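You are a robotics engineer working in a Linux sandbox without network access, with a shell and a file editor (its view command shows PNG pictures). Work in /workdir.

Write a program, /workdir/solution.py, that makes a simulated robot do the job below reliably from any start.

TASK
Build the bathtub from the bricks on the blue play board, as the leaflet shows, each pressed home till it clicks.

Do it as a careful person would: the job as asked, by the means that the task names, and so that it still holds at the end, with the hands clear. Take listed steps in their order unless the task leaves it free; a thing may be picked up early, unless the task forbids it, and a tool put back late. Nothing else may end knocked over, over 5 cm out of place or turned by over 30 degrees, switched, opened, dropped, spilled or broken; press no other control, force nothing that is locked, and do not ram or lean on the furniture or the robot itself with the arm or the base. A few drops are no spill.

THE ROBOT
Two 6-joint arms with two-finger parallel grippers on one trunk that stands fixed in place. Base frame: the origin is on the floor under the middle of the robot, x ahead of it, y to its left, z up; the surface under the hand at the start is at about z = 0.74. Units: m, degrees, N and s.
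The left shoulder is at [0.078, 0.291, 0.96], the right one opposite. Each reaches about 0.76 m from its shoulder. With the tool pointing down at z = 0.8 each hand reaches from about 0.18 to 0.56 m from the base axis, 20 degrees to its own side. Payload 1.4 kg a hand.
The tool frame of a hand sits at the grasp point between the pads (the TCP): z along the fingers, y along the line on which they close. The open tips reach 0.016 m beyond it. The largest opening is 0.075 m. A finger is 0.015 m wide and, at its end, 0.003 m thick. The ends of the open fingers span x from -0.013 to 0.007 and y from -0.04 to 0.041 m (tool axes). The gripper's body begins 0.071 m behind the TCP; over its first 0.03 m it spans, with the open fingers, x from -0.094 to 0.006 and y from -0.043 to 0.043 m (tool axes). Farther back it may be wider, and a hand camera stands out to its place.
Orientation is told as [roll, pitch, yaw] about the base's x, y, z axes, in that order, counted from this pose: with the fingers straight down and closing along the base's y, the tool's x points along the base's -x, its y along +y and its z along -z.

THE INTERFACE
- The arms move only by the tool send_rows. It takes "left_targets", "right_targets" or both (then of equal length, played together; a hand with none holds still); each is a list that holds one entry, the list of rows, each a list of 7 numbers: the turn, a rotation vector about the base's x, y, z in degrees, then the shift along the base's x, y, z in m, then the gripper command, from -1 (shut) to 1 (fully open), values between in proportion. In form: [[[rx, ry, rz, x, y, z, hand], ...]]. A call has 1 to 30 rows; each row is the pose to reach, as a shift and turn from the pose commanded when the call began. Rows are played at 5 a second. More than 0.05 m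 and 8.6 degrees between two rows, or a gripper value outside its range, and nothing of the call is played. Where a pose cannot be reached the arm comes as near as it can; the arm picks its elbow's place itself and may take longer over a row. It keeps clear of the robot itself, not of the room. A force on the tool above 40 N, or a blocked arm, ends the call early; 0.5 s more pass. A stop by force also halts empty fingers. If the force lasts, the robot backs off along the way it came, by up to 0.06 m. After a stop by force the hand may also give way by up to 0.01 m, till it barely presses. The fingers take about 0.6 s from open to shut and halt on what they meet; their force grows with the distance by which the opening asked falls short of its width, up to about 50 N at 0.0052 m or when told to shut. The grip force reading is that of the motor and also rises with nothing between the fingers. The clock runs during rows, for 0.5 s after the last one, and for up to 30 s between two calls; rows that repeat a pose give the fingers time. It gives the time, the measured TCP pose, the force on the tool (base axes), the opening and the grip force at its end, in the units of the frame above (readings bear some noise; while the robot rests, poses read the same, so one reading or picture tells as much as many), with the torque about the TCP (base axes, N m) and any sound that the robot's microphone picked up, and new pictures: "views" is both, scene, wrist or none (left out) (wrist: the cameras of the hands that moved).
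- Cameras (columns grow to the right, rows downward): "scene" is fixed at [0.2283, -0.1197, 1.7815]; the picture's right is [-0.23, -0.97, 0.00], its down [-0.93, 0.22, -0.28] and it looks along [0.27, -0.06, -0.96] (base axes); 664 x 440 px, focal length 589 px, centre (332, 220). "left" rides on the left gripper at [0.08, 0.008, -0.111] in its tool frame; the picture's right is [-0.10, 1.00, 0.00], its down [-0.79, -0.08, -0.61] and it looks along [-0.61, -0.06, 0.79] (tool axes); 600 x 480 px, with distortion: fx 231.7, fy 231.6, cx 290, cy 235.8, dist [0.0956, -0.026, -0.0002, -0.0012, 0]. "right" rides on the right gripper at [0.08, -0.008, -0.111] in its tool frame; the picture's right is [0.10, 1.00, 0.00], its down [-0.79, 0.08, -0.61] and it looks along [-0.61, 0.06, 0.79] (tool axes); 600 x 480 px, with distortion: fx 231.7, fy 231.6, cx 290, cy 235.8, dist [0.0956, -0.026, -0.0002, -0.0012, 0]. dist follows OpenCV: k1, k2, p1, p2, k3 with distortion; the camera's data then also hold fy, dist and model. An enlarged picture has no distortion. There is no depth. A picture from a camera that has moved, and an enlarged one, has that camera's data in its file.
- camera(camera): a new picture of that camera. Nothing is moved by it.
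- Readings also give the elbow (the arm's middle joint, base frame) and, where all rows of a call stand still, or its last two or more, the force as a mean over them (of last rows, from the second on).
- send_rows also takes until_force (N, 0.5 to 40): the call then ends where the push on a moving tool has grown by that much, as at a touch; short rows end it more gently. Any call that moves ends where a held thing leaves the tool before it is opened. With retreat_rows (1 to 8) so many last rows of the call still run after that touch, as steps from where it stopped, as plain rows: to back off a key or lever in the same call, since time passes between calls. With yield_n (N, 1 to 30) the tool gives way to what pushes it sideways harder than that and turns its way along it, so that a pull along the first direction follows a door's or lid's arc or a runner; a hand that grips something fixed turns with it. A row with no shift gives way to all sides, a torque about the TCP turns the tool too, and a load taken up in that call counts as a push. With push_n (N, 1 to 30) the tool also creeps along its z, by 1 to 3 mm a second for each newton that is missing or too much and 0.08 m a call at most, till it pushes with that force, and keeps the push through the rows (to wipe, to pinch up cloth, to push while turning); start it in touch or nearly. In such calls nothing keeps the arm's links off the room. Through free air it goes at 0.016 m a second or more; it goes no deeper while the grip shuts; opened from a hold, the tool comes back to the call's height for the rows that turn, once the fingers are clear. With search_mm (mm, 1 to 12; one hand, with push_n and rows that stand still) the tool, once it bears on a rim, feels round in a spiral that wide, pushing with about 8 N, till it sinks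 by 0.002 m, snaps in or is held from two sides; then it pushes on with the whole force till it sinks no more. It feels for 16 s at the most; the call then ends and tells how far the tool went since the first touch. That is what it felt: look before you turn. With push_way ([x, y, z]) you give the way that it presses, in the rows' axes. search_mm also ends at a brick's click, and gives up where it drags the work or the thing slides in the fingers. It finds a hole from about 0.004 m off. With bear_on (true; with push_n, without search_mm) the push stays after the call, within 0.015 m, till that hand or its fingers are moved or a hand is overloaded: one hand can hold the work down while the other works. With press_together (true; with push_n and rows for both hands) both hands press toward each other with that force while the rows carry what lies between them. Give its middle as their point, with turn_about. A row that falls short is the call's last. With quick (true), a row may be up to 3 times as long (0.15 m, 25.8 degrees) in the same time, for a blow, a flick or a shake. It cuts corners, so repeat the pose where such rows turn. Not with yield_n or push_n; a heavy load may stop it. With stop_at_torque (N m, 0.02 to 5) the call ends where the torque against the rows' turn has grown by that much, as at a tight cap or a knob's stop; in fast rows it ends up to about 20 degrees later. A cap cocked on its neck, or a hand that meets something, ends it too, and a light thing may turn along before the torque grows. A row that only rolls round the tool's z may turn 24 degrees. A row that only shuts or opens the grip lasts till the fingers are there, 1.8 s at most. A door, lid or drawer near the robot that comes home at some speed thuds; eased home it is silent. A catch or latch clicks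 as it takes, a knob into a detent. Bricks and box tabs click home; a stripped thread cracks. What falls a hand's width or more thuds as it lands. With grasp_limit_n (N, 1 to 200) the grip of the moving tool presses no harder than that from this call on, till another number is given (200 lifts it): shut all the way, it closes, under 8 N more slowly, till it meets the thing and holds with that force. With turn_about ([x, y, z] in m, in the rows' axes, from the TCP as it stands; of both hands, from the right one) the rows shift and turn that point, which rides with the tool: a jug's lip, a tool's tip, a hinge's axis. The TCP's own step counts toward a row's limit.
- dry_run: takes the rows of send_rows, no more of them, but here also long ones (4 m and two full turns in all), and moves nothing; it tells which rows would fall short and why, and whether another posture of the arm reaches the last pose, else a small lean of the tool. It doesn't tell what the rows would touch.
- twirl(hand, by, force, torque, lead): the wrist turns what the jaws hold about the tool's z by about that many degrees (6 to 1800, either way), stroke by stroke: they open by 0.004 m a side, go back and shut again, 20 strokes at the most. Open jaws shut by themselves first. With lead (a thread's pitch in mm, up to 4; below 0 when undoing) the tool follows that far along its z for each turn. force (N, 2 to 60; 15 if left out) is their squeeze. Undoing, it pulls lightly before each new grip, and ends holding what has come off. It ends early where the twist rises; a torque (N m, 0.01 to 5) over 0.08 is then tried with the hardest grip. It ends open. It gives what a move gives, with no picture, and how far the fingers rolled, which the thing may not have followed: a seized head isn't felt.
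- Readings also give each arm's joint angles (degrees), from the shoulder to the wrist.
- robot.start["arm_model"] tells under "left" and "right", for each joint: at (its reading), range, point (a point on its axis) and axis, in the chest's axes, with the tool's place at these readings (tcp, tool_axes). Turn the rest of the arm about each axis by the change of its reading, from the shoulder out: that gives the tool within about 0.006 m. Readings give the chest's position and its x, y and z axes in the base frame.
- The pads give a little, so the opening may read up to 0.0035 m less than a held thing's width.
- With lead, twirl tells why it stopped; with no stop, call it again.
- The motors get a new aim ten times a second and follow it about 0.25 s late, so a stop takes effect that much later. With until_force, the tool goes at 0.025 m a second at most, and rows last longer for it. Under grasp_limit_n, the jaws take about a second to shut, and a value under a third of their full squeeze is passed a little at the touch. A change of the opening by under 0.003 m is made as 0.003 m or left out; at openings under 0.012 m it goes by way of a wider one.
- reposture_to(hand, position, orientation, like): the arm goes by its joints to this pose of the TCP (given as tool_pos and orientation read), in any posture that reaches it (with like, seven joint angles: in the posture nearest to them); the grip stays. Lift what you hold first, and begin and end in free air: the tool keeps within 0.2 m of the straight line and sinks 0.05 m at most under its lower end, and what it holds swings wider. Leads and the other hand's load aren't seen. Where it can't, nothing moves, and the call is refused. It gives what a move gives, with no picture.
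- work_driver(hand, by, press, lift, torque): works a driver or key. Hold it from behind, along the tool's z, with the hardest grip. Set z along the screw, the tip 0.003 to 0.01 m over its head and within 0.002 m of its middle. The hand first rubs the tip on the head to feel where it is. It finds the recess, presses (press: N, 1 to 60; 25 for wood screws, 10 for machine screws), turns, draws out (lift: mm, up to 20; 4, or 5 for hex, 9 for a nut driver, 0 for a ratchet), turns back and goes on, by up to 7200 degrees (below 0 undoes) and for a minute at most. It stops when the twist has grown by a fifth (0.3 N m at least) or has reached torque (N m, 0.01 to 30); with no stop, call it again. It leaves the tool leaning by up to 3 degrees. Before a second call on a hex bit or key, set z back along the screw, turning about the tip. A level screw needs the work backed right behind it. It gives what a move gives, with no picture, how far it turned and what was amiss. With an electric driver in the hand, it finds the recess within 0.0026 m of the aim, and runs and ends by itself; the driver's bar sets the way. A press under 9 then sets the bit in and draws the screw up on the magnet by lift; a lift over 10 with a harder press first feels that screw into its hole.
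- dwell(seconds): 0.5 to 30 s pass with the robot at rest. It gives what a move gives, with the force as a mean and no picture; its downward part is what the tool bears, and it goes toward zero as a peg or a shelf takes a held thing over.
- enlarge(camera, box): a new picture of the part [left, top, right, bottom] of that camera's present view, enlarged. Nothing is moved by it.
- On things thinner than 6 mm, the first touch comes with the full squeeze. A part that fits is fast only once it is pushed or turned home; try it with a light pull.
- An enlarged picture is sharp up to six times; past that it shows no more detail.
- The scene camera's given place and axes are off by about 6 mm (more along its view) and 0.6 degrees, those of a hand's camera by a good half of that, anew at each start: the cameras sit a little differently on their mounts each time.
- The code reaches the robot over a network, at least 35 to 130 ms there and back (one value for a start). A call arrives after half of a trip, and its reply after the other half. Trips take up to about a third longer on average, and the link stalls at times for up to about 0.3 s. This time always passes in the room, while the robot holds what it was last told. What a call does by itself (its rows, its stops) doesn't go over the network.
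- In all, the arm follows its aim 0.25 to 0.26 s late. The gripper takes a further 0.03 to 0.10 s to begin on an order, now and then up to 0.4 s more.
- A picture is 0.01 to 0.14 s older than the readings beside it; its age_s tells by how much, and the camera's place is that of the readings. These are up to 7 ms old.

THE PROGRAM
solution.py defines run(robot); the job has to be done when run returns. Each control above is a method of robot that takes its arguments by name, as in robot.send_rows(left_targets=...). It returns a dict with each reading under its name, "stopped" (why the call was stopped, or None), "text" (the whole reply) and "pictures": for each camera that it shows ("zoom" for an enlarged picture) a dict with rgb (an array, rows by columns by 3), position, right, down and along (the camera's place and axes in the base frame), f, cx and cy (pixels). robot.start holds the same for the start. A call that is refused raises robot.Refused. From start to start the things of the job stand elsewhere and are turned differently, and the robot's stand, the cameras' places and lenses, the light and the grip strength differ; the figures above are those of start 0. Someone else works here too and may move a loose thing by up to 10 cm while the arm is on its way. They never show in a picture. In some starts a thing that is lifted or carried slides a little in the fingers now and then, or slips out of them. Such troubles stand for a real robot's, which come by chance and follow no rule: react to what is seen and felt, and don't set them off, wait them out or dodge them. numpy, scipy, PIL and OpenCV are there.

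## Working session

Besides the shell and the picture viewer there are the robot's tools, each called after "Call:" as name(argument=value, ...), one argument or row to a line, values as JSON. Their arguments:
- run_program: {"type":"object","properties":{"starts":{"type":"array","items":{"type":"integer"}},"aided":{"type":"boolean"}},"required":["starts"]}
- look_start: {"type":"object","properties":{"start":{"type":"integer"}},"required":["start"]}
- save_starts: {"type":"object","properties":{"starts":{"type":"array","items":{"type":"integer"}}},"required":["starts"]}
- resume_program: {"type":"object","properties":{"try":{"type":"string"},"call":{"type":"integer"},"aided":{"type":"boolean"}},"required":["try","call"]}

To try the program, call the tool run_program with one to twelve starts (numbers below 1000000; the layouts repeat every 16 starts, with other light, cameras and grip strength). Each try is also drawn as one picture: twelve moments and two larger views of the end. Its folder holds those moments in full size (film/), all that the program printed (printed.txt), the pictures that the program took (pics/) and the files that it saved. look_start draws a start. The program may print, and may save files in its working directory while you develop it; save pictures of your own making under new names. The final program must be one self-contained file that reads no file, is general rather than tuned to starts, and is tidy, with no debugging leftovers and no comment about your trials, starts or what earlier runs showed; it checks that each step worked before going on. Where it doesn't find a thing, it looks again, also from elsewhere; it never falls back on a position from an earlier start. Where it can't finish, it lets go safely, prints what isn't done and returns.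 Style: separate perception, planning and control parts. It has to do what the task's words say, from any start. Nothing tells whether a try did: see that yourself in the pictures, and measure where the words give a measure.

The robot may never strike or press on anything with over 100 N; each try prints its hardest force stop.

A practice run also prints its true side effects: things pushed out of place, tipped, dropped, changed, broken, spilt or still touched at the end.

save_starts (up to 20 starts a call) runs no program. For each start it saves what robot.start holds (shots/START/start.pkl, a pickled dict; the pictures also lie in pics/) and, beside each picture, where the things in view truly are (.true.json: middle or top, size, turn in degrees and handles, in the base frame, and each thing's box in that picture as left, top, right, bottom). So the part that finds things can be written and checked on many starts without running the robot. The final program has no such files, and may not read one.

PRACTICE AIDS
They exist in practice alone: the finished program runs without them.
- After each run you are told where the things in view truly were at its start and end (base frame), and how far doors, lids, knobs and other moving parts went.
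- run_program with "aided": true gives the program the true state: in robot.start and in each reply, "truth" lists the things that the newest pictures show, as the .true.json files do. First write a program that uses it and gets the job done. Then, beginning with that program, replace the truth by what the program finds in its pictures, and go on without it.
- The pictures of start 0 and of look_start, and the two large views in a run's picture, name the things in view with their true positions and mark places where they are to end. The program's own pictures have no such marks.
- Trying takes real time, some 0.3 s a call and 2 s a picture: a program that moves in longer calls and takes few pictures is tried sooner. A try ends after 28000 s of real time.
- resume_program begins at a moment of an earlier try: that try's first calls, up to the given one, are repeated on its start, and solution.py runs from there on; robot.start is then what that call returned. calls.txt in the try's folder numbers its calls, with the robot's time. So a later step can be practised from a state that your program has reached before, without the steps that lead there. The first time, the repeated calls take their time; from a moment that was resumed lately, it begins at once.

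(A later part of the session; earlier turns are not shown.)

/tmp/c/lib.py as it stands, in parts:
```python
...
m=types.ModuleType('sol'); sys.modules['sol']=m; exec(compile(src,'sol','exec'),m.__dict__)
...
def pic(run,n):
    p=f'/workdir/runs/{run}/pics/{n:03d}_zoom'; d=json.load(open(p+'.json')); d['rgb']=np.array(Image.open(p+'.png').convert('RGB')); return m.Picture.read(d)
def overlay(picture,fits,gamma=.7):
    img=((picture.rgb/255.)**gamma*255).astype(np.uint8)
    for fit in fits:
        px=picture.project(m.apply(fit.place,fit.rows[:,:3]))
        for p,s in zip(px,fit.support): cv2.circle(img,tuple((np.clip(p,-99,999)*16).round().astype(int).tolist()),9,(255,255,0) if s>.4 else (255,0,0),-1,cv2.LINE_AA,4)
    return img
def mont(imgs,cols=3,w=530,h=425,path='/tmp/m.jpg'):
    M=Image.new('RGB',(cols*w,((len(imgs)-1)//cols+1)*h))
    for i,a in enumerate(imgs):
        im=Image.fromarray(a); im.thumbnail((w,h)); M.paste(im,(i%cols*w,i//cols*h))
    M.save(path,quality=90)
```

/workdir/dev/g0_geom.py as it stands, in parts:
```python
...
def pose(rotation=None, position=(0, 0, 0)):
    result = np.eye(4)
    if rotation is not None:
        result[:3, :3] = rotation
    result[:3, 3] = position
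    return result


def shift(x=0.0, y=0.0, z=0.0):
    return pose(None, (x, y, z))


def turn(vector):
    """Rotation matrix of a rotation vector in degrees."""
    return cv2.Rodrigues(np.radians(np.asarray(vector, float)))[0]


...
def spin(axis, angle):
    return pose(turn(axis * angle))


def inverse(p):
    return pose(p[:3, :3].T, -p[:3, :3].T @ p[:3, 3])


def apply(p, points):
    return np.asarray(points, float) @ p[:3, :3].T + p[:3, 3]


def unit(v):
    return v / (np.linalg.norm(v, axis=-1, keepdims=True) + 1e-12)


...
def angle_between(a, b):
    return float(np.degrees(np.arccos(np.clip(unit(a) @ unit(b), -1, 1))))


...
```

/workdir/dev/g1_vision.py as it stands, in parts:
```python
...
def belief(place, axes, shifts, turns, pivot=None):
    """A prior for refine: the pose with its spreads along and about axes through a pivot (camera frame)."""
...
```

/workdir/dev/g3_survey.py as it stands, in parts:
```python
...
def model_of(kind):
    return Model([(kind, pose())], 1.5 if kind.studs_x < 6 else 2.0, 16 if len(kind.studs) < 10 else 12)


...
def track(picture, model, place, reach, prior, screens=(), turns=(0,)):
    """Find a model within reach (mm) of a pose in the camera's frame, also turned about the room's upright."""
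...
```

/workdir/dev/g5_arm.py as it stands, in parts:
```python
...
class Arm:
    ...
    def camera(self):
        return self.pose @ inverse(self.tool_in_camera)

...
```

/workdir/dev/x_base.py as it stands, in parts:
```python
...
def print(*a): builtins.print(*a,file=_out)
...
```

View /tmp/m.jpg

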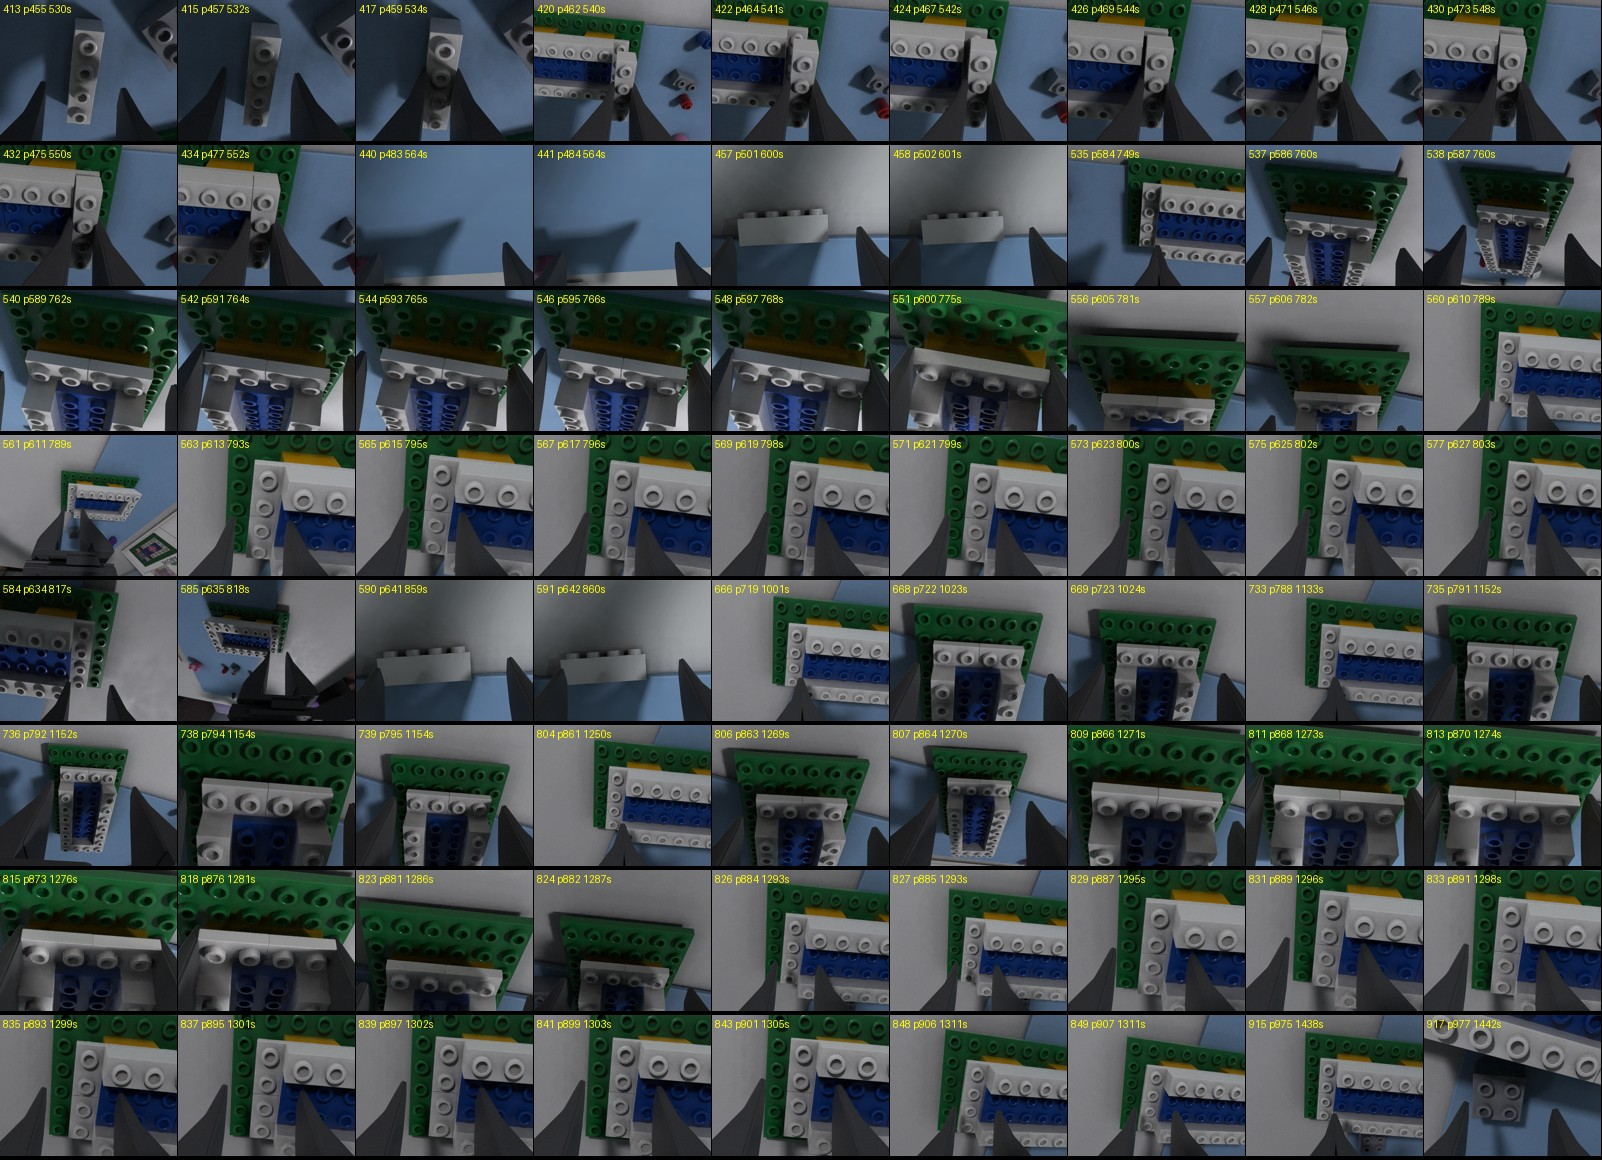

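```bash
cd /workdir/dev; cat g4_plan.py
```

```text
def straight(start, goal, pace):
    """Poses on the straight way to the goal, at most pace millimetres apart."""
    step = difference(goal, start)
    count = int(max(norm(step[:3]), 5 * norm(step[3:])) / pace) + 1
    return [blend(start, goal, (i + 1) / count) for i in range(count)]


def swing(arm, start, goal):
    """Joint angles from start to goal, easing in and out."""
    step = difference(arm.pose_at(goal), arm.pose_at(start))
    count = int(max(norm(step[:3]) / 32, norm(step[3:]) / 5.5, np.abs(goal - start).max() / 7)) + 2
    shares = np.arange(1, count + 1) / count
    return [start + (goal - start) * (0.6 * share + 0.2 * (1 - np.cos(np.pi * share))) for share in shares]


LOOKOUTS = {"left": (-14, -36), "right": (20, -4, -28)}


def lookout(arm, bearing, distance):
    """A pose high over the table from which the hand's camera looks nearly straight down."""
    side = 90 if arm.side == "right" else -90
    return shift(*arm.kinematics.foot) @ spin(Z, bearing) @ pose(
        turn(side * Z) @ turn(22 * Y) @ POINTING_DOWN, (distance, 0, TABLE + 215))


def lookout_over(arms, point):
    """The arm and the pose that give the best view of a point."""
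    arm = min(arms, key=lambda option: max(norm(point[:2] - option.kinematics.foot), 600))
    way = point[:2] - arm.kinematics.foot
    return arm, lookout(arm, heading(way) + (13 if arm.side == "right" else -13), np.clip(norm(way) - 60, 300, 385))


def lookouts(arms, offset, distance):
    """Arms and poses whose views cover the board."""
    return [(arm, lookout(arm, bearing + offset, distance)) for arm in arms[::-1] for bearing in LOOKOUTS[arm.side]]


def resting(arm):
    """A pose out of the other arm's way."""
    return shift(*arm.kinematics.foot) @ spin(Z, -25 if arm.side == "right" else 20) @ pose(
        POINTING_DOWN, (270, 0, TABLE + 190))


def pad_points(heights, spacing):
    """Points (x, z) spread over a finger's inner face, and the finger's thickness there."""
    points = []
    for z in heights:
        back = finger_back(z)
        thickness = np.interp(z, *np.array([FINGER_ROOT, FINGER_KINK, FINGER_TIP_OUTER]).T[:0:-1])
        points += [(x, thickness, z) for x in np.linspace(back, 6.2, int((6.2 - back) / spacing) + 2)]
    return np.array(points)


PAD = pad_points(np.arange(TIP, -8, -0.75), 0.75) * [1, 0, 1]
FINGER = np.vstack([pad_points((16, 13, 10, 6, 2), 4), pad_points((-4, -11, -18, -26, -38, -50, -62), 9)])
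HOUSING = np.array([*product(np.linspace(-92, 4, 7), np.linspace(-48, 48, 7), [-73]),
                    *product((66, 80, 94), (-20, 0, 20), (-97, -125)),
                    *product((-45, 0, 40), (-40, 0, 40), [-125])])


def gripper_points(opening):
    """Points on the gripper's skin in the tool's frame, and the extra room that each one needs."""
    fingers = np.vstack([on_finger(FINGER * [1, face, 1], opening, side) for face in (0, 1) for side in (-1, 1)])
    points = np.vstack([fingers, HOUSING])
    return points, np.clip(-points[:, 2] / 12, 0, 7)


@dataclass
class Scene:
    """What is known of the table: the board, the loose bricks, and the base with what is built on it."""

    board: Board = None
    loose: list = field(default_factory=list)
    tub: Part = None
    built: int = 0

    @property
    def parts(self):
        return self.loose + [self.tub] * (self.tub is not None)

    def without(self, part):
        return replace(self, loose=[p for p in self.loose if p is not part], tub=None if self.tub is part else self.tub)

    def known(self, kind):
        return [part for part in self.parts if part.kind == kind and not part.lost]

    @property
    def needed(self):
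        return [BASE] + [step.kind for step in LEAFLET[self.built:]]

    @property
    def missing(self):
        """The kinds of which fewer are surely known than the rest of the leaflet needs."""
        return [kind for kind in KINDS if sum(part.sure for part in self.known(kind)) < self.needed.count(kind)]

    def add_brick(self):
        self.built += 1
        self.tub.model = tub_model(self.built)

    def relocate(self, part, place):
        """Give a part its newly seen place. A small shift holds for all that were surveyed in the same view."""
        moved = replace(part, place=place).middle - part.middle
        for other in self.without(part).loose:
            if other.view is part.view is not None and part is not self.tub and norm(moved) < 14:
                other.place = shift(*moved[:2]) @ other.place
        part.place, part.lost = place, False

    def take_in(self, views):
        """Take in top views with their upright parts, and search them for toppled bricks that are still missing."""
        for view, parts in views:
            self.merge(view, [grounded(view, part, self.board) for part in parts])
        for view, _ in views:
            for kind in self.missing:
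                if kind != BASE:
                    others = [part for part in self.parts if part.sure]
                    self.merge(view, find_toppled(view, kind, others, self.board))

    def merge(self, view, seen):
        """Replace what was known of the area that a view covers by what is seen there."""
        back = inverse(view.camera)
        kept = []
        for part in self.parts:
            if part.fresh or not view.usable(view.project(apply(back @ part.place, part.kind.corners)), 12).all():
                kept.append(part)
            elif not any(part.kind == other.kind and part.overlaps(other) for other in seen):
                kept += find_again(view, part)
        needed, self.loose, self.tub = self.needed, [], None
        for part in without_doubles(kept + seen):
            if part.kind in needed:
                needed.remove(part.kind)
                if part.kind == BASE:
                    self.tub = part
                else:
                    self.loose.append(part)

    def gap(self, points, room=0.0):
        """The least distance of the points from any part, less the room that they need."""
        least, room = 40.0, np.broadcast_to(room, len(points))
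        for part in self.parts:
            local = apply(inverse(part.place), points)
            near = ((local > part.model.low - least) & (local < part.model.high + least)).all(1)
            if near.any():
                least = min(least, (part.model.distance(local[near]) - room[near]).min())
        return least

    def admits(self, tool, opening, gap, caution=1.0):
        """Whether the gripper is clear of the parts, of the ground and of what stands behind the board."""
        points, room = gripper_points(opening)
        points = apply(tool, points)
        behind = points[:, 0] - np.polyval(self.board.back, points[:, 1]) - 0.2 * (points[:, 2] - TABLE)
        above = points[:, 2] - caution * room - self.board.ground(points - [3, 0, 0])
        return (behind + room).max() < 35 and above.min() > -1.5 and self.gap(points, room) >= gap


@dataclass(frozen=True, eq=False)
class Grasp:
    """The tool's pose in a brick's frame before and after the fingers shut, and how wide they are."""

    hold: np.ndarray
    shut: np.ndarray
    width: float
    opening: float
    by_studs: bool
    lands: bool
    cost: float


def grips(kind, up, closing):
    """Ways to pinch a brick along one of its axes: (width, offset, tip height, by the studs, cost)."""
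    size, height = 2 * abs(kind.half @ closing), 2 * abs(kind.half @ up)
    if size < 66 and not (closing[2] and kind.round):
        heights = (0.0,) if height < 10 else (9.0, 13.0, 4.0) if up[2] > 0 else (2.5,)
        yield from ((size, 0.0, tip, False, i + 4 * (size > 60)) for i, tip in enumerate(heights))
    count = round(size / PITCH)
    if not closing[2] and up[2] >= 0 and (count > 4 or count > 2 and kind.height == PLATE):
        for start, span in product(range(1, count), (4, 2, 1)):
            if start + span < count and (span > 1 or count == 3):
                offset = (start + span / 2 - count / 2) * PITCH
                yield ((span - 1) * PITCH + 2 * STUD_RADIUS, offset, kind.height if up[2] else 2.0, True,
                       10 + 2 * (span < 4) + 0.3 * abs(offset))


@cache
def grasps(kind, up, leaning):
    """Grasps of a brick whose own axis up points upward, the best first; leaning allows a slanted tool."""
    up, result = np.array(up), []
    middle, height = kind.height / 2 * Z, 2 * abs(kind.half @ up)
    ground = middle @ up - height / 2 - STUD_HEIGHT * (up[2] < 0)
    spread = range(0, 360, 15) if kind.round and up[2] and leaning else range(0, 360, 90)
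    for closing in (turn(up * angle) @ np.roll(np.abs(up), 1) for angle in spread):
        along, square = np.cross(up, closing), closing.round() if not kind.round or not up[2] else X
        if up[2] <= 0 and square[2]:
            continue
        length = abs(kind.half @ np.cross(up, square))
        for width, offset, tip, by_studs, price in grips(kind, up, square):
            rolls = (0, -8, 8, -15, 15, -22, 22) if leaning and up[2] > 0 and height > 10 and not by_studs else (0,)
            for pitch, roll in product(range(-40, 36, 5) if leaning else (0,), rolls):
                axes = np.c_[along, closing, -up] @ turn(pitch * Y) @ turn(roll * X)
                pad = PAD @ axes.T
                depth = pad @ up - (pad @ up).min()
                touching = pad[depth < (STUD_HEIGHT if by_studs and up[2] else min(height - tip, 12))]
                slant = np.radians(abs(roll))
                opening = width + 3.7 if by_studs else min(WIDEST, width + 12 + height * np.sin(slant))
                if roll and tip + (opening + width) / 2 * np.sin(slant) > height - 3.5:
                    continue
                rise = ground + tip - (pad @ up).min() + opening / 2 * np.sin(slant)
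                if by_studs and not up[2]:
                    shifts = [(kind.height - middle[2] - touching[:, 2].min()) * along[2] + (touching @ along).mean()]
                elif by_studs:
                    rows = np.unique((kind.studs @ along).round())
                    shifts = list(rows) if abs(pitch) > 5 or len(rows) == 1 else list(rows[1:] - PITCH / 2)
                else:
                    shifts = [s for s in (0, -4.2, 4.2, -14, 14, -24, 24, -36, 36) if abs(s) < length - 2]
                for slip in shifts:
                    position = (middle - up * (middle @ up) + offset * closing + rise * up
                                + (slip - (touching @ along).mean()) * along)
                    cost = price + 0.5 * abs(pitch) + 1.2 * abs(roll) + 0.4 * abs(slip)
                    upright = pose(axes @ turn(-roll * X), position)
                    hold = pose(axes, position + (upright[:3, 2] - axes[:, 2]) @ closing * closing * (TIP - 6))
                    result.append(Grasp(hold, upright, width, opening, by_studs,
                                        tip == 0 or by_studs and up[2] > 0, cost))
    return sorted(result, key=lambda grasp: grasp.cost)


@cache
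def tub_grasps(built):
    """Grasps of a base with bricks on it: by the studs along its rim."""
    upper, clear = Scene(tub=Part(BASE, pose(), Model(tub_model(built).members[1:]))), []
    for grasp in grasps(BASE, tuple(Z), True):
        if (np.abs(grasp.hold[:2, 3]) > BASE.half[:2] - 13).any():
            points, room = gripper_points(grasp.opening)
            clear += [grasp] * bool(upper.gap(apply(grasp.hold, points), room) > 1)
    return clear


def backed_off(tool, distance):
    return tool @ shift(0, 0, -distance)


def workable(arm, scene, tool, opening, gap, reserve=4, caution=1.0):
    """Whether the arm can come to this pose along the tool's axis and lift something from it."""
    return (all(arm.margin(p) > reserve for p in (tool, shift(0, 0, 14) @ tool, backed_off(tool, 40)))
            and all(scene.admits(backed_off(tool, distance), opening, gap, caution) for distance in (0, 12, 26, 40)))


def neighbours(scene, part, grasp):
    """The parts that the gripper comes close to when it takes a part."""
    points = apply(part.place @ grasp.hold, gripper_points(grasp.opening)[0])
    return [other for other in scene.without(part).parts if not other.lost and Scene(loose=[other]).gap(points) < 20]


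def widest_opening(arm, scene, part, grasp):
    """How far to open the fingers around a part; None if the grasp does not suit the part's place."""
    tool, options = part.place @ grasp.hold, [(grasp.opening, 0.5)]
    if not grasp.by_studs and grasp.opening < grasp.width + 13:
        options = [(min(grasp.width + extra, WIDEST), 5) for extra in (24, 17)] + options
    return first(opening for opening, gap in options if workable(arm, scene.without(part), tool, opening, gap, 0.5))


def turned(kind):
    """The turns about its upright that leave a brick as it was."""
    return [spin(Z, angle) for angle in range(0, 360, max(kind.symmetry, 15))]


def release_opening(grasp):
    return grasp.opening if grasp.by_studs else grasp.width + 3.5


@cache
def building_grasps(step):
    """Grasps, in the frame of the step's place, that leave the fingers room among the bricks set before."""
    options = []
    for grasp in grasps(step.kind, tuple(Z), False):
        tool, gap = step.place @ grasp.hold, finger_room(step, grasp.hold, grasp)
        if gap > 1.0:
            options.append((grasp.cost + angle_between(tool[:3, 0], -Y) / 12 + 3 * max(0, 2.5 - gap), grasp))
    options.sort(key=lambda option: option[0])
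    return [grasp for cost, grasp in options if cost < options[0][0] + 6]


def finger_room(step, hold, grasp):
    """How near the fingers come to the bricks set before, when they hold a brick like this."""
    built = Scene(tub=Part(BASE, pose(), tub_model(LEAFLET.index(step))))
    return min(built.gap(apply(step.place @ hold, gripper_points(opening)[0]))
               for opening in (grasp.width - 1, release_opening(grasp)))


@cache
def tamping_poses(step, built):
    """Poses in the base's frame in which the shut fingertips rest on a step's brick, right over its footing."""
    tub, studs = Scene(tub=Part(BASE, pose(), tub_model(built))), footing(step)
    top = step.place @ shift(*studs.mean(0) + (step.kind.height + STUD_HEIGHT) * Z)
    yaws = [yaw for yaw in range(0, 360, 90) if np.ptp(studs @ turn(yaw * Z), axis=0) @ (X - Y) > -1]
    for offset, roll in ((1.5, 0), (-1.5, 0), (1.5, 10), (1.5, -10)):
        poses = [top @ pose(turn(yaw * Z) @ POINTING_DOWN @ turn(roll * X)) @ shift(offset, 0, -TIP) for yaw in yaws]
        poses = [tool for tool in poses if tub.gap(apply(backed_off(tool, 4), gripper_points(0)[0])) > 2.5]
        if poses:
            break
    return poses


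def plan_tamping(arm, scene, step):
    """The handiest of these poses that the arm reaches, or None."""
    poses = [tool for tool in tamping_poses(step, max(scene.built, LEAFLET.index(step) + 1))
             if min(arm.margin(backed_off(scene.tub.place @ tool, distance)) for distance in (0, 25)) > 0.5]
    return min(poses, key=lambda tool: angle_between(tool[:3, 0], -Y), default=None)


def attitudes(part, grasp, righting):
    """Orientations in which to set a held part down: as it lay, or a quarter turn nearer to upright."""
    up = up_axis(part.place)
    if up[2] > 0 or not righting:
        return [turn_onto(up, Z) if up[2] >= 0 else turn(180 * X)]
    closing, tool = grasp.shut[:3, 1], grasp.shut[:3, 2]
    new_up = -unit(tool - up * (tool @ up))
    if abs(tool @ up) > 0.85 or new_up[2] < 0.9 and up[2] == 0:
        return []
    axes = np.array([closing, np.cross(new_up, closing), new_up])
    return [axes @ turn(unit(np.cross(up, new_up)) * lean) for lean in (10, 15, 20)]


def plan_set_down(arm, scene, part, grasp, spots, righting=True):
    """A pose over one of the spots in which the arm can set the held part down, well clear of the others."""
    others, is_base = scene.without(part), part.kind == BASE
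    body = np.vstack([part.model.edges[::6, :3], part.model.corners])
    yaws = range(0, 360, 20) if not is_base else (-90,) if scene.built else (-90, 90)
    spots = [spot for spot in spots if norm(spot[:2] - arm.kinematics.foot) < 600]
    for spot, attitude in product(spots, attitudes(part, grasp, righting)):
        places = [set_on(pose(turn(yaw * Z) @ attitude), part.kind, spot) for yaw in yaws]
        places = [place for place in places if arm.kinematics.within_reach(place @ grasp.shut)]
        for place in sorted(places, key=lambda p: abs(arm.angles_for(p @ grasp.shut)[5]))[:4]:
            points = apply(place, body)
            flat = all((scene.board.ground(points + sway * X) == spot[2]).all() for sway in (-12, 12))
            if (flat or is_base) and others.gap(points) > (8 if is_base else 24) \
                    and workable(arm, others, place @ grasp.shut, grasp.opening, 8, caution=2.8):
                return place
    return None


def spots_along(board, distances, near):
    """Spots in rows at these distances behind the board's front edge, the nearest first."""
    spots = [np.array([np.polyval(board.front, y) + distance, y, BOARD if distance > 0 else TABLE])
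             for y in np.arange(*board.ends, 25) for distance in distances]
    return sorted(spots, key=lambda spot: norm(spot - near))


def parking_spots(builder, board, near):
    """Spots that the building arm reaches with its tool upright, those on the table before the board first."""
    spots = spots_along(board, (-60, -110), near) + spots_along(board, (-145, 40), near)
    return [spot for spot in spots if 250 < norm(spot[:2] - builder.kinematics.foot) < 430]


def reach_over(builder, site, built):
    """The building arm's least margin at the bricks that are still to be set on a tub at this pose."""
    return min(builder.margin(shift(0, 0, 15) @ site @ step.place @ building_grasps(step)[0].hold)
               for step in LEAFLET[built:])


def in_the_way(scene, site, gap=16):
    there = Scene(tub=Part(BASE, site, model_of(BASE)))
    return [part for part in scene.loose if there.gap(apply(part.place, part.model.edges[::4, :3])) < gap]


@dataclass
class Move:
    """An arm takes a part, seen as lying at start, and sets it down at goal or, with no goal, builds it in."""

    arm: object
    part: Part
    grasp: Grasp
    start: np.ndarray
    goal: np.ndarray = None


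class Planner:
    """Chooses the next move. The first arm builds; the other one fetches what lies out of its reach."""

    def __init__(self, arms, scene):
        self.arms, self.builder, self.scene = arms, arms[0], scene
        self.failures, self.sitings = [], Counter()

    def has_failed(self, arm, tool):
        """Whether the arm has failed twice with its tool in about this pose."""
        return sum(other is arm and (np.abs(pose_then - tool) < (0.2, 0.2, 0.2, 40)).all()
                   for other, pose_then in self.failures) >= 2

    def next_move(self):
        """The best move with a grasp that has not failed or, for want of one, with any grasp."""
        failures, move = self.failures, self.best_move()
        if move is None and failures:
            self.failures = []
            move = self.best_move()
            self.failures = failures if move is None else []
        return move

    def best_move(self):
        scene, step = self.scene, LEAFLET[self.scene.built]
        if not self.is_well_placed(scene.tub):
            move = first(map(self.siting, self.sites()[:4]))
            if move is not None or scene.built == 0:
                return move
        bricks = sorted(scene.known(step.kind), key=lambda part: norm(part.middle - scene.tub.middle))
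        return first(chain((self.parking(part, scene.tub.place) for part in self.shadowed()),
                           (self.direct(part, step) for part in bricks),
                           (self.parking(part, scene.tub.place) for part in bricks),
                           (self.freeing(part, scene.tub.place) for part in bricks)))

    def is_well_placed(self, tub):
        """Whether the base lies flat on the board, and the building arm reaches all of it with its tool upright."""
        board, built = self.scene.board, self.scene.built
        reach = reach_over(self.builder, tub.place, built)
        footprint = apply(tub.place, BASE.corners * [1, 0.5 if built else 0.7, 1])
        flat = tub.level and (board.ground(footprint) == BOARD).all()
        if built:
            return flat and reach > 1 or self.sitings[built] >= 3
        handy = reach > 9 and tub.middle[0] < np.polyval(board.front, tub.middle[1]) + 62
        return flat and (handy or reach > 1 and self.sitings[built] > 0)

    def sites(self):
        """Poses for the base at the board's front edge, the emptiest and handiest first."""
        scene, options = self.scene, []
        for y in np.arange(scene.board.ends[0] + 90, scene.board.ends[1] - 90, 15):
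            site = pose(turn(-90 * Z), (np.polyval(scene.board.front, y) + 50, y, BOARD))
            reach = reach_over(self.builder, site, 0)
            if reach > 6:
                distance = abs(y - scene.tub.middle[1]) / (40 if scene.built else 300)
                options.append((len(self.blocking(site)) - min(reach, 18) / 4 + distance, site))
        return [site for _, site in sorted(options, key=lambda option: option[0])]

    def blocking(self, site):
        """The bricks that lie at a site and, since a tub is slid there, on the way."""
        scene = self.scene
        halfway = in_the_way(scene, blend(scene.tub.place, site, 0.5), 4) if scene.built else []
        return list(dict.fromkeys(in_the_way(scene, site) + halfway))

    def siting(self, site):
        """The next move toward having the base at this site."""
        scene, tub, blocking = self.scene, self.scene.tub, self.blocking(site)
        if blocking:
            return first(plan(part, site) for plan in (self.parking, self.freeing) for part in blocking)
        nearer = [spot for spot in spots_along(scene.board, (50, -70), site[:3, 3])
                  if not scene.built and norm(spot - site[:3, 3]) < norm(tub.middle - site[:3, 3]) - 40]
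        return self.ferry(tub, [site[:3, 3]]) or self.ferry(tub, nearer) or self.freeing(tub, site)

    def shadowed(self):
        """Loose bricks that could not be picked up any more once the tub has grown beside them."""
        scene = self.scene
        for part in in_the_way(scene, scene.tub.place, 30):
            last = max(index for index, step in enumerate(LEAFLET) if step.kind == part.kind)
            later = replace(scene, loose=[part], tub=replace(scene.tub, model=tub_model(last)))
            if not part.lost and first(self.picks(later, part, True)) is None:
                yield part

    def direct(self, part, step):
        """The move by which the building arm takes a brick and sets it."""
        arm, others = self.builder, self.scene.without(part)
        for gap, grasp in product((5, 2.5, 1.2), building_grasps(step) if part.tilt < 30 else ()):
            if arm.margin(self.scene.tub.place @ step.place @ grasp.hold) > 0.5:
                places = [part.place @ symmetry for symmetry in turned(part.kind)]
                for place in sorted(places, key=lambda p: abs(arm.angles_for(p @ grasp.hold)[5])):
                    tool = place @ grasp.hold
                    if not self.has_failed(arm, tool) and workable(arm, others, tool, grasp.opening, gap, 7):
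                        return Move(arm, part, grasp, place)
        return None

    def parking(self, part, site):
        """A move to a parking spot away from the site; a toppled brick may need to be righted or moved first."""
        scene = replace(self.scene, loose=self.scene.loose + [Part(BASE, site, tub_model(len(LEAFLET)))])
        spots = parking_spots(self.builder, scene.board, (part.middle + site[:3, 3]) / 2)
        spots = [spot for spot in spots if norm(spot - part.middle) > 30]
        move = self.ferry(part, spots, scene)
        if move is None and up_axis(part.place)[2] <= 0:
            move = (self.ferry(part, spots_along(scene.board, (-60, -110), part.middle)[:16], scene)
                    or self.ferry(part, spots, scene, righting=False))
        return move

    def freeing(self, part, site):
        """A move that takes a neighbour away from a part that the fingers cannot get at."""
        points = apply(part.place, part.model.edges[::4, :3])
        gaps = {other: Scene(loose=[other]).gap(points) for other in self.scene.without(part).loose if not other.lost}
        return first(self.parking(other, site) for other in sorted(gaps, key=gaps.get) if gaps[other] < 40)

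    def ferry(self, part, spots, later=None, righting=True):
        """A move that brings a part to one of the spots; later is the scene that its new place has to suit."""
        for arm, grasp in self.picks(self.scene, part, righting):
            goal = plan_set_down(arm, later or self.scene, part, grasp, spots, righting)
            if goal is not None:
                return Move(arm, part, grasp, part.place, goal)
        return None

    def picks(self, scene, part, righting):
        """Ways to pick a part up at all, the best first, as (arm, grasp)."""
        distances = {arm: norm(arm.kinematics.foot - part.middle[:2]) for arm in self.arms}
        arms = [arm for arm in sorted(distances, key=distances.get) if distances[arm] < 720]
        up = up_axis(part.place)
        options = tub_grasps(scene.built) if part is scene.tub and scene.built else grasps(part.kind, tuple(up), True)
        options = [grasp for grasp in options if up[2] > 0 or attitudes(part, grasp, righting)]
        others, offered = scene.without(part), Counter()
        for (gap, reserve), grasp, arm in product(((5, 18), (5, 5), (2, 5)), options, arms):
            tool = part.place @ grasp.hold
            if offered[arm] < 25 and not offered[arm, grasp] and arm.kinematics.within_reach(tool) \
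                    and not self.has_failed(arm, tool) and workable(arm, others, tool, grasp.opening, gap, reserve):
                offered.update([arm, (arm, grasp)])
                yield arm, grasp


def raised(arm, tool, height):
    """The pose lifted to at least this height, and drawn in toward the arm as far as its reach asks."""
    tool = shift(0, 0, max(0.0, height - tool[2, 3])) @ tool
    inward = shift(*8 * unit(arm.kinematics.foot - tool[:2, 3]))
    for _ in range(25):
        if arm.margin(tool) > 2:
            break
        tool = inward @ tool
    return tool


def route(arm, scene, goal, opening, load=()):
    """Joint angles that lead clear of all parts, and those that lead on over them to the goal.

    The load holds points of a held part, in the tool's frame."""
    points = np.vstack([gripper_points(opening)[0], gripper_points(0)[0], *load])
    for height in (0, *range(int(BOARD) + 60, int(BOARD) + 220, 25)):
        start, end = raised(arm, arm.pose, height), raised(arm, goal, height)
        across = swing(arm, arm.angles_for(start), arm.angles_for(end))
        swept = [apply(tool, points) for tool in (start, *map(arm.pose_at, across[1:-1]))]
        if all(p[:, 2].min() > BOARD + 10 and scene.gap(p) > 18 for p in swept):
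            break
    up, down = [[arm.angles_for(p) for p in straight(a, b, 20)] * (norm(difference(a, b)) > 1)
                for a, b in ((arm.pose, start), (end, goal))]
    return up, across + down
```

```bash
cd /tmp/c; cat > b.py <<'E'
from lib import *
run='039_start106'; imgs=[]
kind=m.END; mod=m.model_of(kind)
for n in (501,502,641):
    p=pic(run,n); back=m.inverse(p.camera); print(p.camera[:3,3],p.camera[:3,2],p.f)
    res=[]
    for tilt in range(50,131,10):
        R=m.turn(-88*m.Z)@m.turn(tilt*m.X)
        pl=m.pose(R,np.array([434,2,750])-R@[0,0,9.6])
        if pl[0,2]>0: pl=m.shift(434,2,0)@m.spin(m.Z,180)@m.shift(-434,-2,0)@pl
        for far in (-10,0,10):
            q=back@pl; q=m.shift(*far*m.unit(q[:3,3]))@q
            f=m.track(p,mod,q,30,m.belief(q,back[:3,:3],(15,15,6),(6,6,6)),(),(0,-5,5))
            W=p.camera@f.place
            res.append((f.score,tilt,far,f,W))
    res.sort(key=lambda r:-r[0])
    for r in res[:6]: print(n,'%.2f/%.2f'%(r[0],r[3].weakest),r[1:3],m.apply(r[4],[0,0,9.6]),'tilt %.0f'%m.angle_between(r[4][:3,2],m.Z), r[4][:3,0])
    print({t:round(max(r[0] for r in res if r[1]==t),2) for t in range(50,131,10)})
    imgs+= [overlay(p,[]),overlay(p,[res[0][3]])]
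mont(imgs[0::2]+imgs[1::2])
E
python b.py
```

```text
[343.1  17.6 909.7] [ 0.61 -0.05 -0.79] 828.0
501 0.89/0.89 (120, -10) [433.29  -4.61 752.92] tilt 117 [ 0.02 -1.    0.06]
501 0.89/0.88 (120, 0) [433.29  -4.61 752.9 ] tilt 116 [ 0.02 -1.    0.06]
501 0.89/0.88 (110, -10) [433.28  -4.61 752.92] tilt 116 [ 0.02 -1.    0.06]
501 0.89/0.88 (100, 0) [433.29  -4.61 752.89] tilt 116 [ 0.02 -1.    0.06]
501 0.89/0.87 (110, 0) [433.29  -4.61 752.89] tilt 116 [ 0.02 -1.    0.06]
501 0.89/0.87 (100, 10) [433.3   -4.62 752.88] tilt 116 [ 0.02 -1.    0.06]
{50: 0.35, 60: 0.35, 70: 0.43, 80: 0.45, 90: 0.46, 100: 0.89, 110: 0.89, 120: 0.89, 130: 0.82}
[343.1  17.6 909.7] [ 0.61 -0.05 -0.79] 751.0
502 0.90/0.88 (110, -10) [433.24  -4.58 752.96] tilt 116 [ 0.03 -1.    0.06]
502 0.90/0.88 (120, -10) [433.25  -4.58 752.96] tilt 117 [ 0.03 -1.    0.06]
502 0.90/0.88 (120, 0) [433.26  -4.59 752.93] tilt 117 [ 0.02 -1.    0.06]
502 0.90/0.88 (110, 0) [433.25  -4.58 752.94] tilt 116 [ 0.03 -1.    0.06]
502 0.89/0.88 (100, 0) [433.25  -4.59 752.93] tilt 116 [ 0.03 -1.    0.06]
502 0.89/0.87 (100, 10) [433.25  -4.58 752.92] tilt 116 [ 0.03 -1.    0.06]
{50: 0.36, 60: 0.44, 70: 0.45, 80: 0.46, 90: 0.89, 100: 0.89, 110: 0.9, 120: 0.9, 130: 0.81}
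[344.   21.7 906.8] [ 0.59 -0.05 -0.81] 846.9
641 0.86/0.82 (120, -10) [433.5   -4.34 752.74] tilt 117 [ 0.03 -1.    0.06]
641 0.86/0.82 (120, 0) [433.52  -4.33 752.69] tilt 117 [ 0.03 -1.    0.05]
641 0.86/0.82 (110, 0) [433.52  -4.34 752.69] tilt 117 [ 0.03 -1.    0.06]
641 0.86/0.81 (110, -10) [433.5   -4.36 752.74] tilt 117 [ 0.03 -1.    0.06]
641 0.86/0.82 (100, 0) [433.51  -4.35 752.68] tilt 116 [ 0.03 -1.    0.06]
641 0.81/0.77 (100, 10) [433.29  -3.94 753.04] tilt 116 [ 0.06 -1.   -0.  ]
{50: 0.38, 60: 0.39, 70: 0.46, 80: 0.48, 90: 0.49, 100: 0.86, 110: 0.86, 120: 0.86, 130: 0.74}
```

View /tmp/m.jpg

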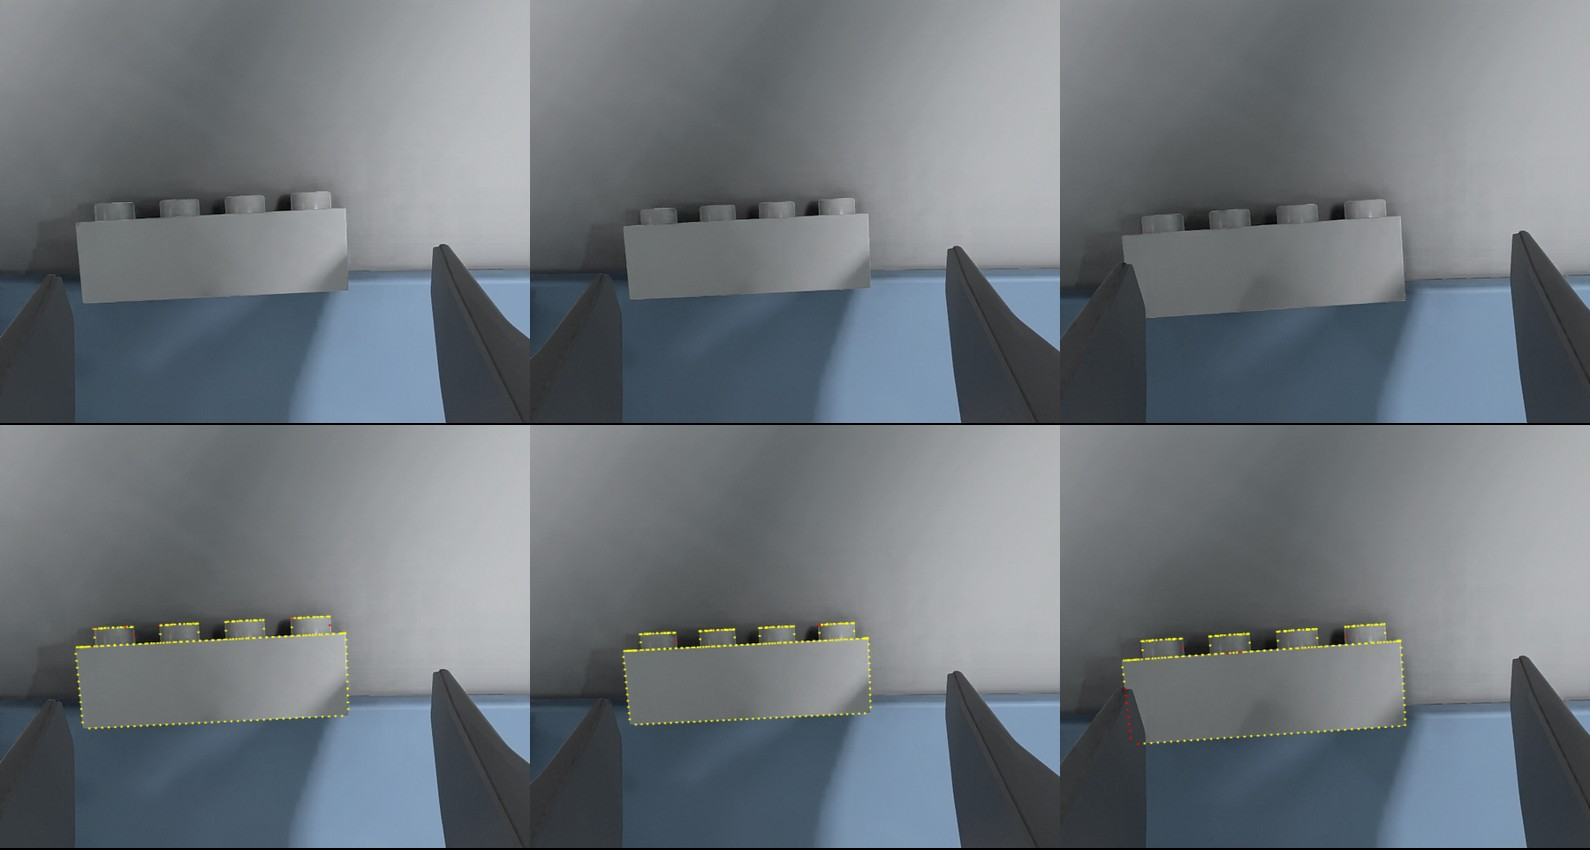

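```bash
cd /workdir/runs; for f in 03[2-7]_start*/out.txt; do grep -nE "ADOPT|CAUGHT|FREE|ANEW|seated" $f | sed "s|^|${f%/out.txt} |" | cut -c1-110; done | tail -60
```

```text
032_start43 1023:ANEW
032_start43 1117:ANEW
032_start44 938:ANEW
032_start45 440:ANEW
032_start45 498:ANEW
032_start45 981:ANEW
032_start45 1070:ANEW
032_start45 1112:ANEW
032_start45 1261:ANEW
032_start46 424:ANEW
032_start47 734:ANEW
032_start47 823:ANEW
032_start47 847:ANEW
032_start47 1072:ANEW
032_start47 1094:ANEW
032_start47 1141:ANEW
032_start47 1174:ANEW
034_start48 239:FREE [ 5.02 -1.17 14.15  0.13 -0.6   0.3 ]
034_start48 240:ANEW
034_start48 257:FREE [ 4.94 -1.11 13.23  0.12 -0.82  0.2 ]
034_start48 258:ANEW
034_start48 462:FREE [ 3.62 -0.58 11.79  0.08 -0.48  0.5 ]
034_start48 463:ANEW
034_start48 504:FREE [ 2.42 -0.67  8.61  0.04 -0.15  0.4 ]
034_start48 505:ANEW
034_start48 914:FREE [ 4.56 -1.54 11.28  0.08 -0.51  0.11]
034_start48 915:ANEW
034_start48 1135:FREE [ 5.05 -0.56 18.4   0.04 -0.99  0.3 ]
034_start48 1136:ANEW
034_start48 1162:FREE [ 4.54 -1.69 17.78  0.04 -1.01  0.2 ]
034_start48 1163:ANEW
034_start48 1189:FREE [ 4.03 -0.17 15.92  0.08 -0.98  0.1 ]
034_start48 1190:ANEW
034_start48 1216:FREE [ 4.13 -0.39 17.22  0.05 -1.11  0.4 ]
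034_start48 1217:ANEW
034_start48 1243:FREE [ 5.01 -1.97 18.49  0.07 -1.1   0.2 ]
034_start48 1244:ANEW
034_start48 1300:FREE [ 5.01  0.09 17.8   0.08 -1.25  0.2 ]
034_start48 1301:ANEW
034_start48 1391:FREE [ 2.16 -1.04 23.33  0.14 -1.98  0.3 ]
034_start48 1392:ANEW
034_start50 526:FREE [-1.1   0.82  7.79  0.02 -0.01  0.1 ]
034_start50 527:ANEW
034_start51 81:ADOPT yellow 2x4 brick
034_start51 84:[36] seated 0.91 height 0.29 345
034_start51 707:FREE [ 0.97 -1.69  9.55  0.02 -0.05 -0.1 ]
034_start51 708:ANEW
034_start54 389:CAUGHT [-0.44 -0.31  0.27 -0.07 -0.04  0.01]
034_start54 390:ADOPT blue 2x3 plate
034_start54 393:[142] seated 0.30 height -0.93 237
034_start55 1114:FREE [-0.94  0.18  4.52 -0.02  0.3   0.  ]
034_start55 1115:ANEW
034_start58 134:CAUGHT [-0.51  0.37  0.39 -0.05 -0.03  0.1 ]
034_start58 135:ADOPT yellow 2x4 brick
034_start58 138:[57] seated 0.47 height -2.15 335
034_start58 1059:ADOPT grey 1x2 brick
034_start58 1062:[387] seated 0.64 height 5.32 125
034_start58 1234:CAUGHT [-0.15 -0.3  -0.03  2.34 -0.32  0.01]
034_start58 1235:ADOPT red 1x1 round brick
034_start58 1238:[449] seated 0.47 height 1.45 99
```

Call:
save_starts(
  starts=[100,106,99],
)

```text
shots/100: start.pkl, pics/000_scene.true.json, pics/000_right.true.json, pics/000_left.true.json
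shots/106: start.pkl, pics/000_scene.true.json, pics/000_right.true.json, pics/000_left.true.json
shots/99: start.pkl, pics/000_scene.true.json, pics/000_right.true.json, pics/000_left.true.json
```

```bash
cd /workdir/runs; sed -n 372,398p 034_start54/out.txt | cut -c1-170; echo; sed -n 122,142p 034_start58/out.txt | cut -c1-170
```

```text
  push stopped  (right hand): the arm was blocked
press 38 right [ 0.12  0.72 -0.04] dq [ 0.1  1.  -1.7  2.6  0.   0.1] None
[135] fit green 6x10 plate 0.85/0.79 1122 
  sight moved [0.34 0.61 0.  ] yaw 0.0 E [ 0.    0.    0.22 -0.21 -1.52 -0.02]
  free 0.79 again 0.77 first 0.76
[136] held 0.76/0.70 slid [-0.05  0.1  -0.54 -0.06 -1.55  0.09] w 8.2
 gauge [-6.48 -0.02  4.26 -0.14  1.42  0.01] h -7.00 x 0.17 lean 0.24 level 4.15 t 422.1
[137] fit green 6x10 plate 0.85/0.78 1120 
  sight moved [-0.02  0.02  0.  ] yaw -0.0 E [ 0.    0.    0.21 -0.18 -1.51 -0.02]
  free 0.80 again 0.77 first 0.77
[138] held 0.77/0.72 slid [-0.03  0.13 -0.56 -0.09 -1.53  0.1 ] w 8.2
 gauge [-6.48 -0.    4.28 -0.08  1.45  0.03] h -6.98 x 0.20 lean 0.23 level 4.15 t 422.1
[139] fit green 6x10 plate 0.85/0.80 1178 
  sight moved [-0.66 -0.14  0.  ] yaw 0.0 E [ 0.    0.   -0.87 -0.16 -1.65 -0.02]
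  free 0.80 again 0.77 first 0.77
[140] held 0.77/0.72 slid [-0.01  0.09 -0.42 -0.04 -1.04  0.13] w 8.2
 gauge [-6.28 -0.24  4.41 -0.2   1.9  -0.02] h -6.50 x 0.06 lean 0.33 level 4.15 t 424.2
CAUGHT [-0.44 -0.31  0.27 -0.07 -0.04  0.01]
ADOPT blue 2x3 plate
[141] fit green 6x10 plate 0.87/0.79 1172 
  sight moved [ 1.93 -1.4  -0.  ] yaw -0.2 E [ 0.    0.    1.48 -0.42 -1.41 -0.02]
[142] seated 0.30 height -0.93 237
[143] fit blue 2x3 plate 0.88/0.86 251 
== call 316 cpu 45 rt 2438 
PICK blue 2x3 plate right at [ 486.18 -277.55  786.71] tilt 0 studs tool z [ 0. -0. -1.] t 436.6
[144] fit blue 2x3 plate 0.91/0.90 321 
  sight moved [-1.58  2.71  0.69] yaw 0.4 E [ 0.    0.    1.48 -0.42 -1.41 -0.02]

[50] fit green 6x10 plate 0.86/0.76 587 
  sight moved [ 0.14 -0.76  0.  ] yaw 0.0 E [ 0.    0.    0.33 -0.29  0.82 -0.01]
[51] held 0.81/0.78 slid [-0.43  0.04 -0.18  0.04 -1.76 -0.02] w 30.5
 gauge [-5.11 -1.34  4.77 -0.28  0.8   0.05] h -2.60 x 0.91 lean 0.37 level 4.15 t 149.6
[52] fit green 6x10 plate 0.86/0.73 604 
  sight moved [-0.  0.  0.] yaw 0.0 E [ 0.    0.    0.34 -0.3   0.85 -0.01]
[53] held 0.81/0.78 slid [-0.43  0.05 -0.19  0.03 -1.78 -0.03] w 30.5
 gauge [-5.12 -1.33  4.78 -0.28  0.8   0.06] h -2.61 x 0.90 lean 0.37 level 4.15 t 149.6
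[54] fit green 6x10 plate 0.87/0.74 663 
  sight moved [-0.65  0.5   0.  ] yaw 0.1 E [ 0.    0.   -0.57 -0.26  0.73 -0.01]
[55] held 0.82/0.80 slid [-0.46  0.03 -0.15  0.06 -1.8   0.  ] w 30.5
 gauge [-4.88 -1.49  5.13 -0.36  0.76  0.03] h -1.93 x 1.08 lean 0.37 level 4.15 t 151.3
CAUGHT [-0.51  0.37  0.39 -0.05 -0.03  0.1 ]
ADOPT yellow 2x4 brick
[56] fit green 6x10 plate 0.90/0.73 1224 
  sight moved [-0.39  0.47 -0.  ] yaw 0.1 E [ 0.    0.    0.55 -0.26  0.66 -0.01]
[57] seated 0.47 height -2.15 335
[58] fit yellow 2x4 brick 0.93/0.91 353 
== call 129 cpu 24 rt 613 
PICK yellow 2x4 brick right at [ 487.52 -194.93  767.54] tilt 0  tool z [-0.   -0.01 -1.  ] t 160.1
[59] fit yellow 2x4 brick 0.88/0.85 432 
```

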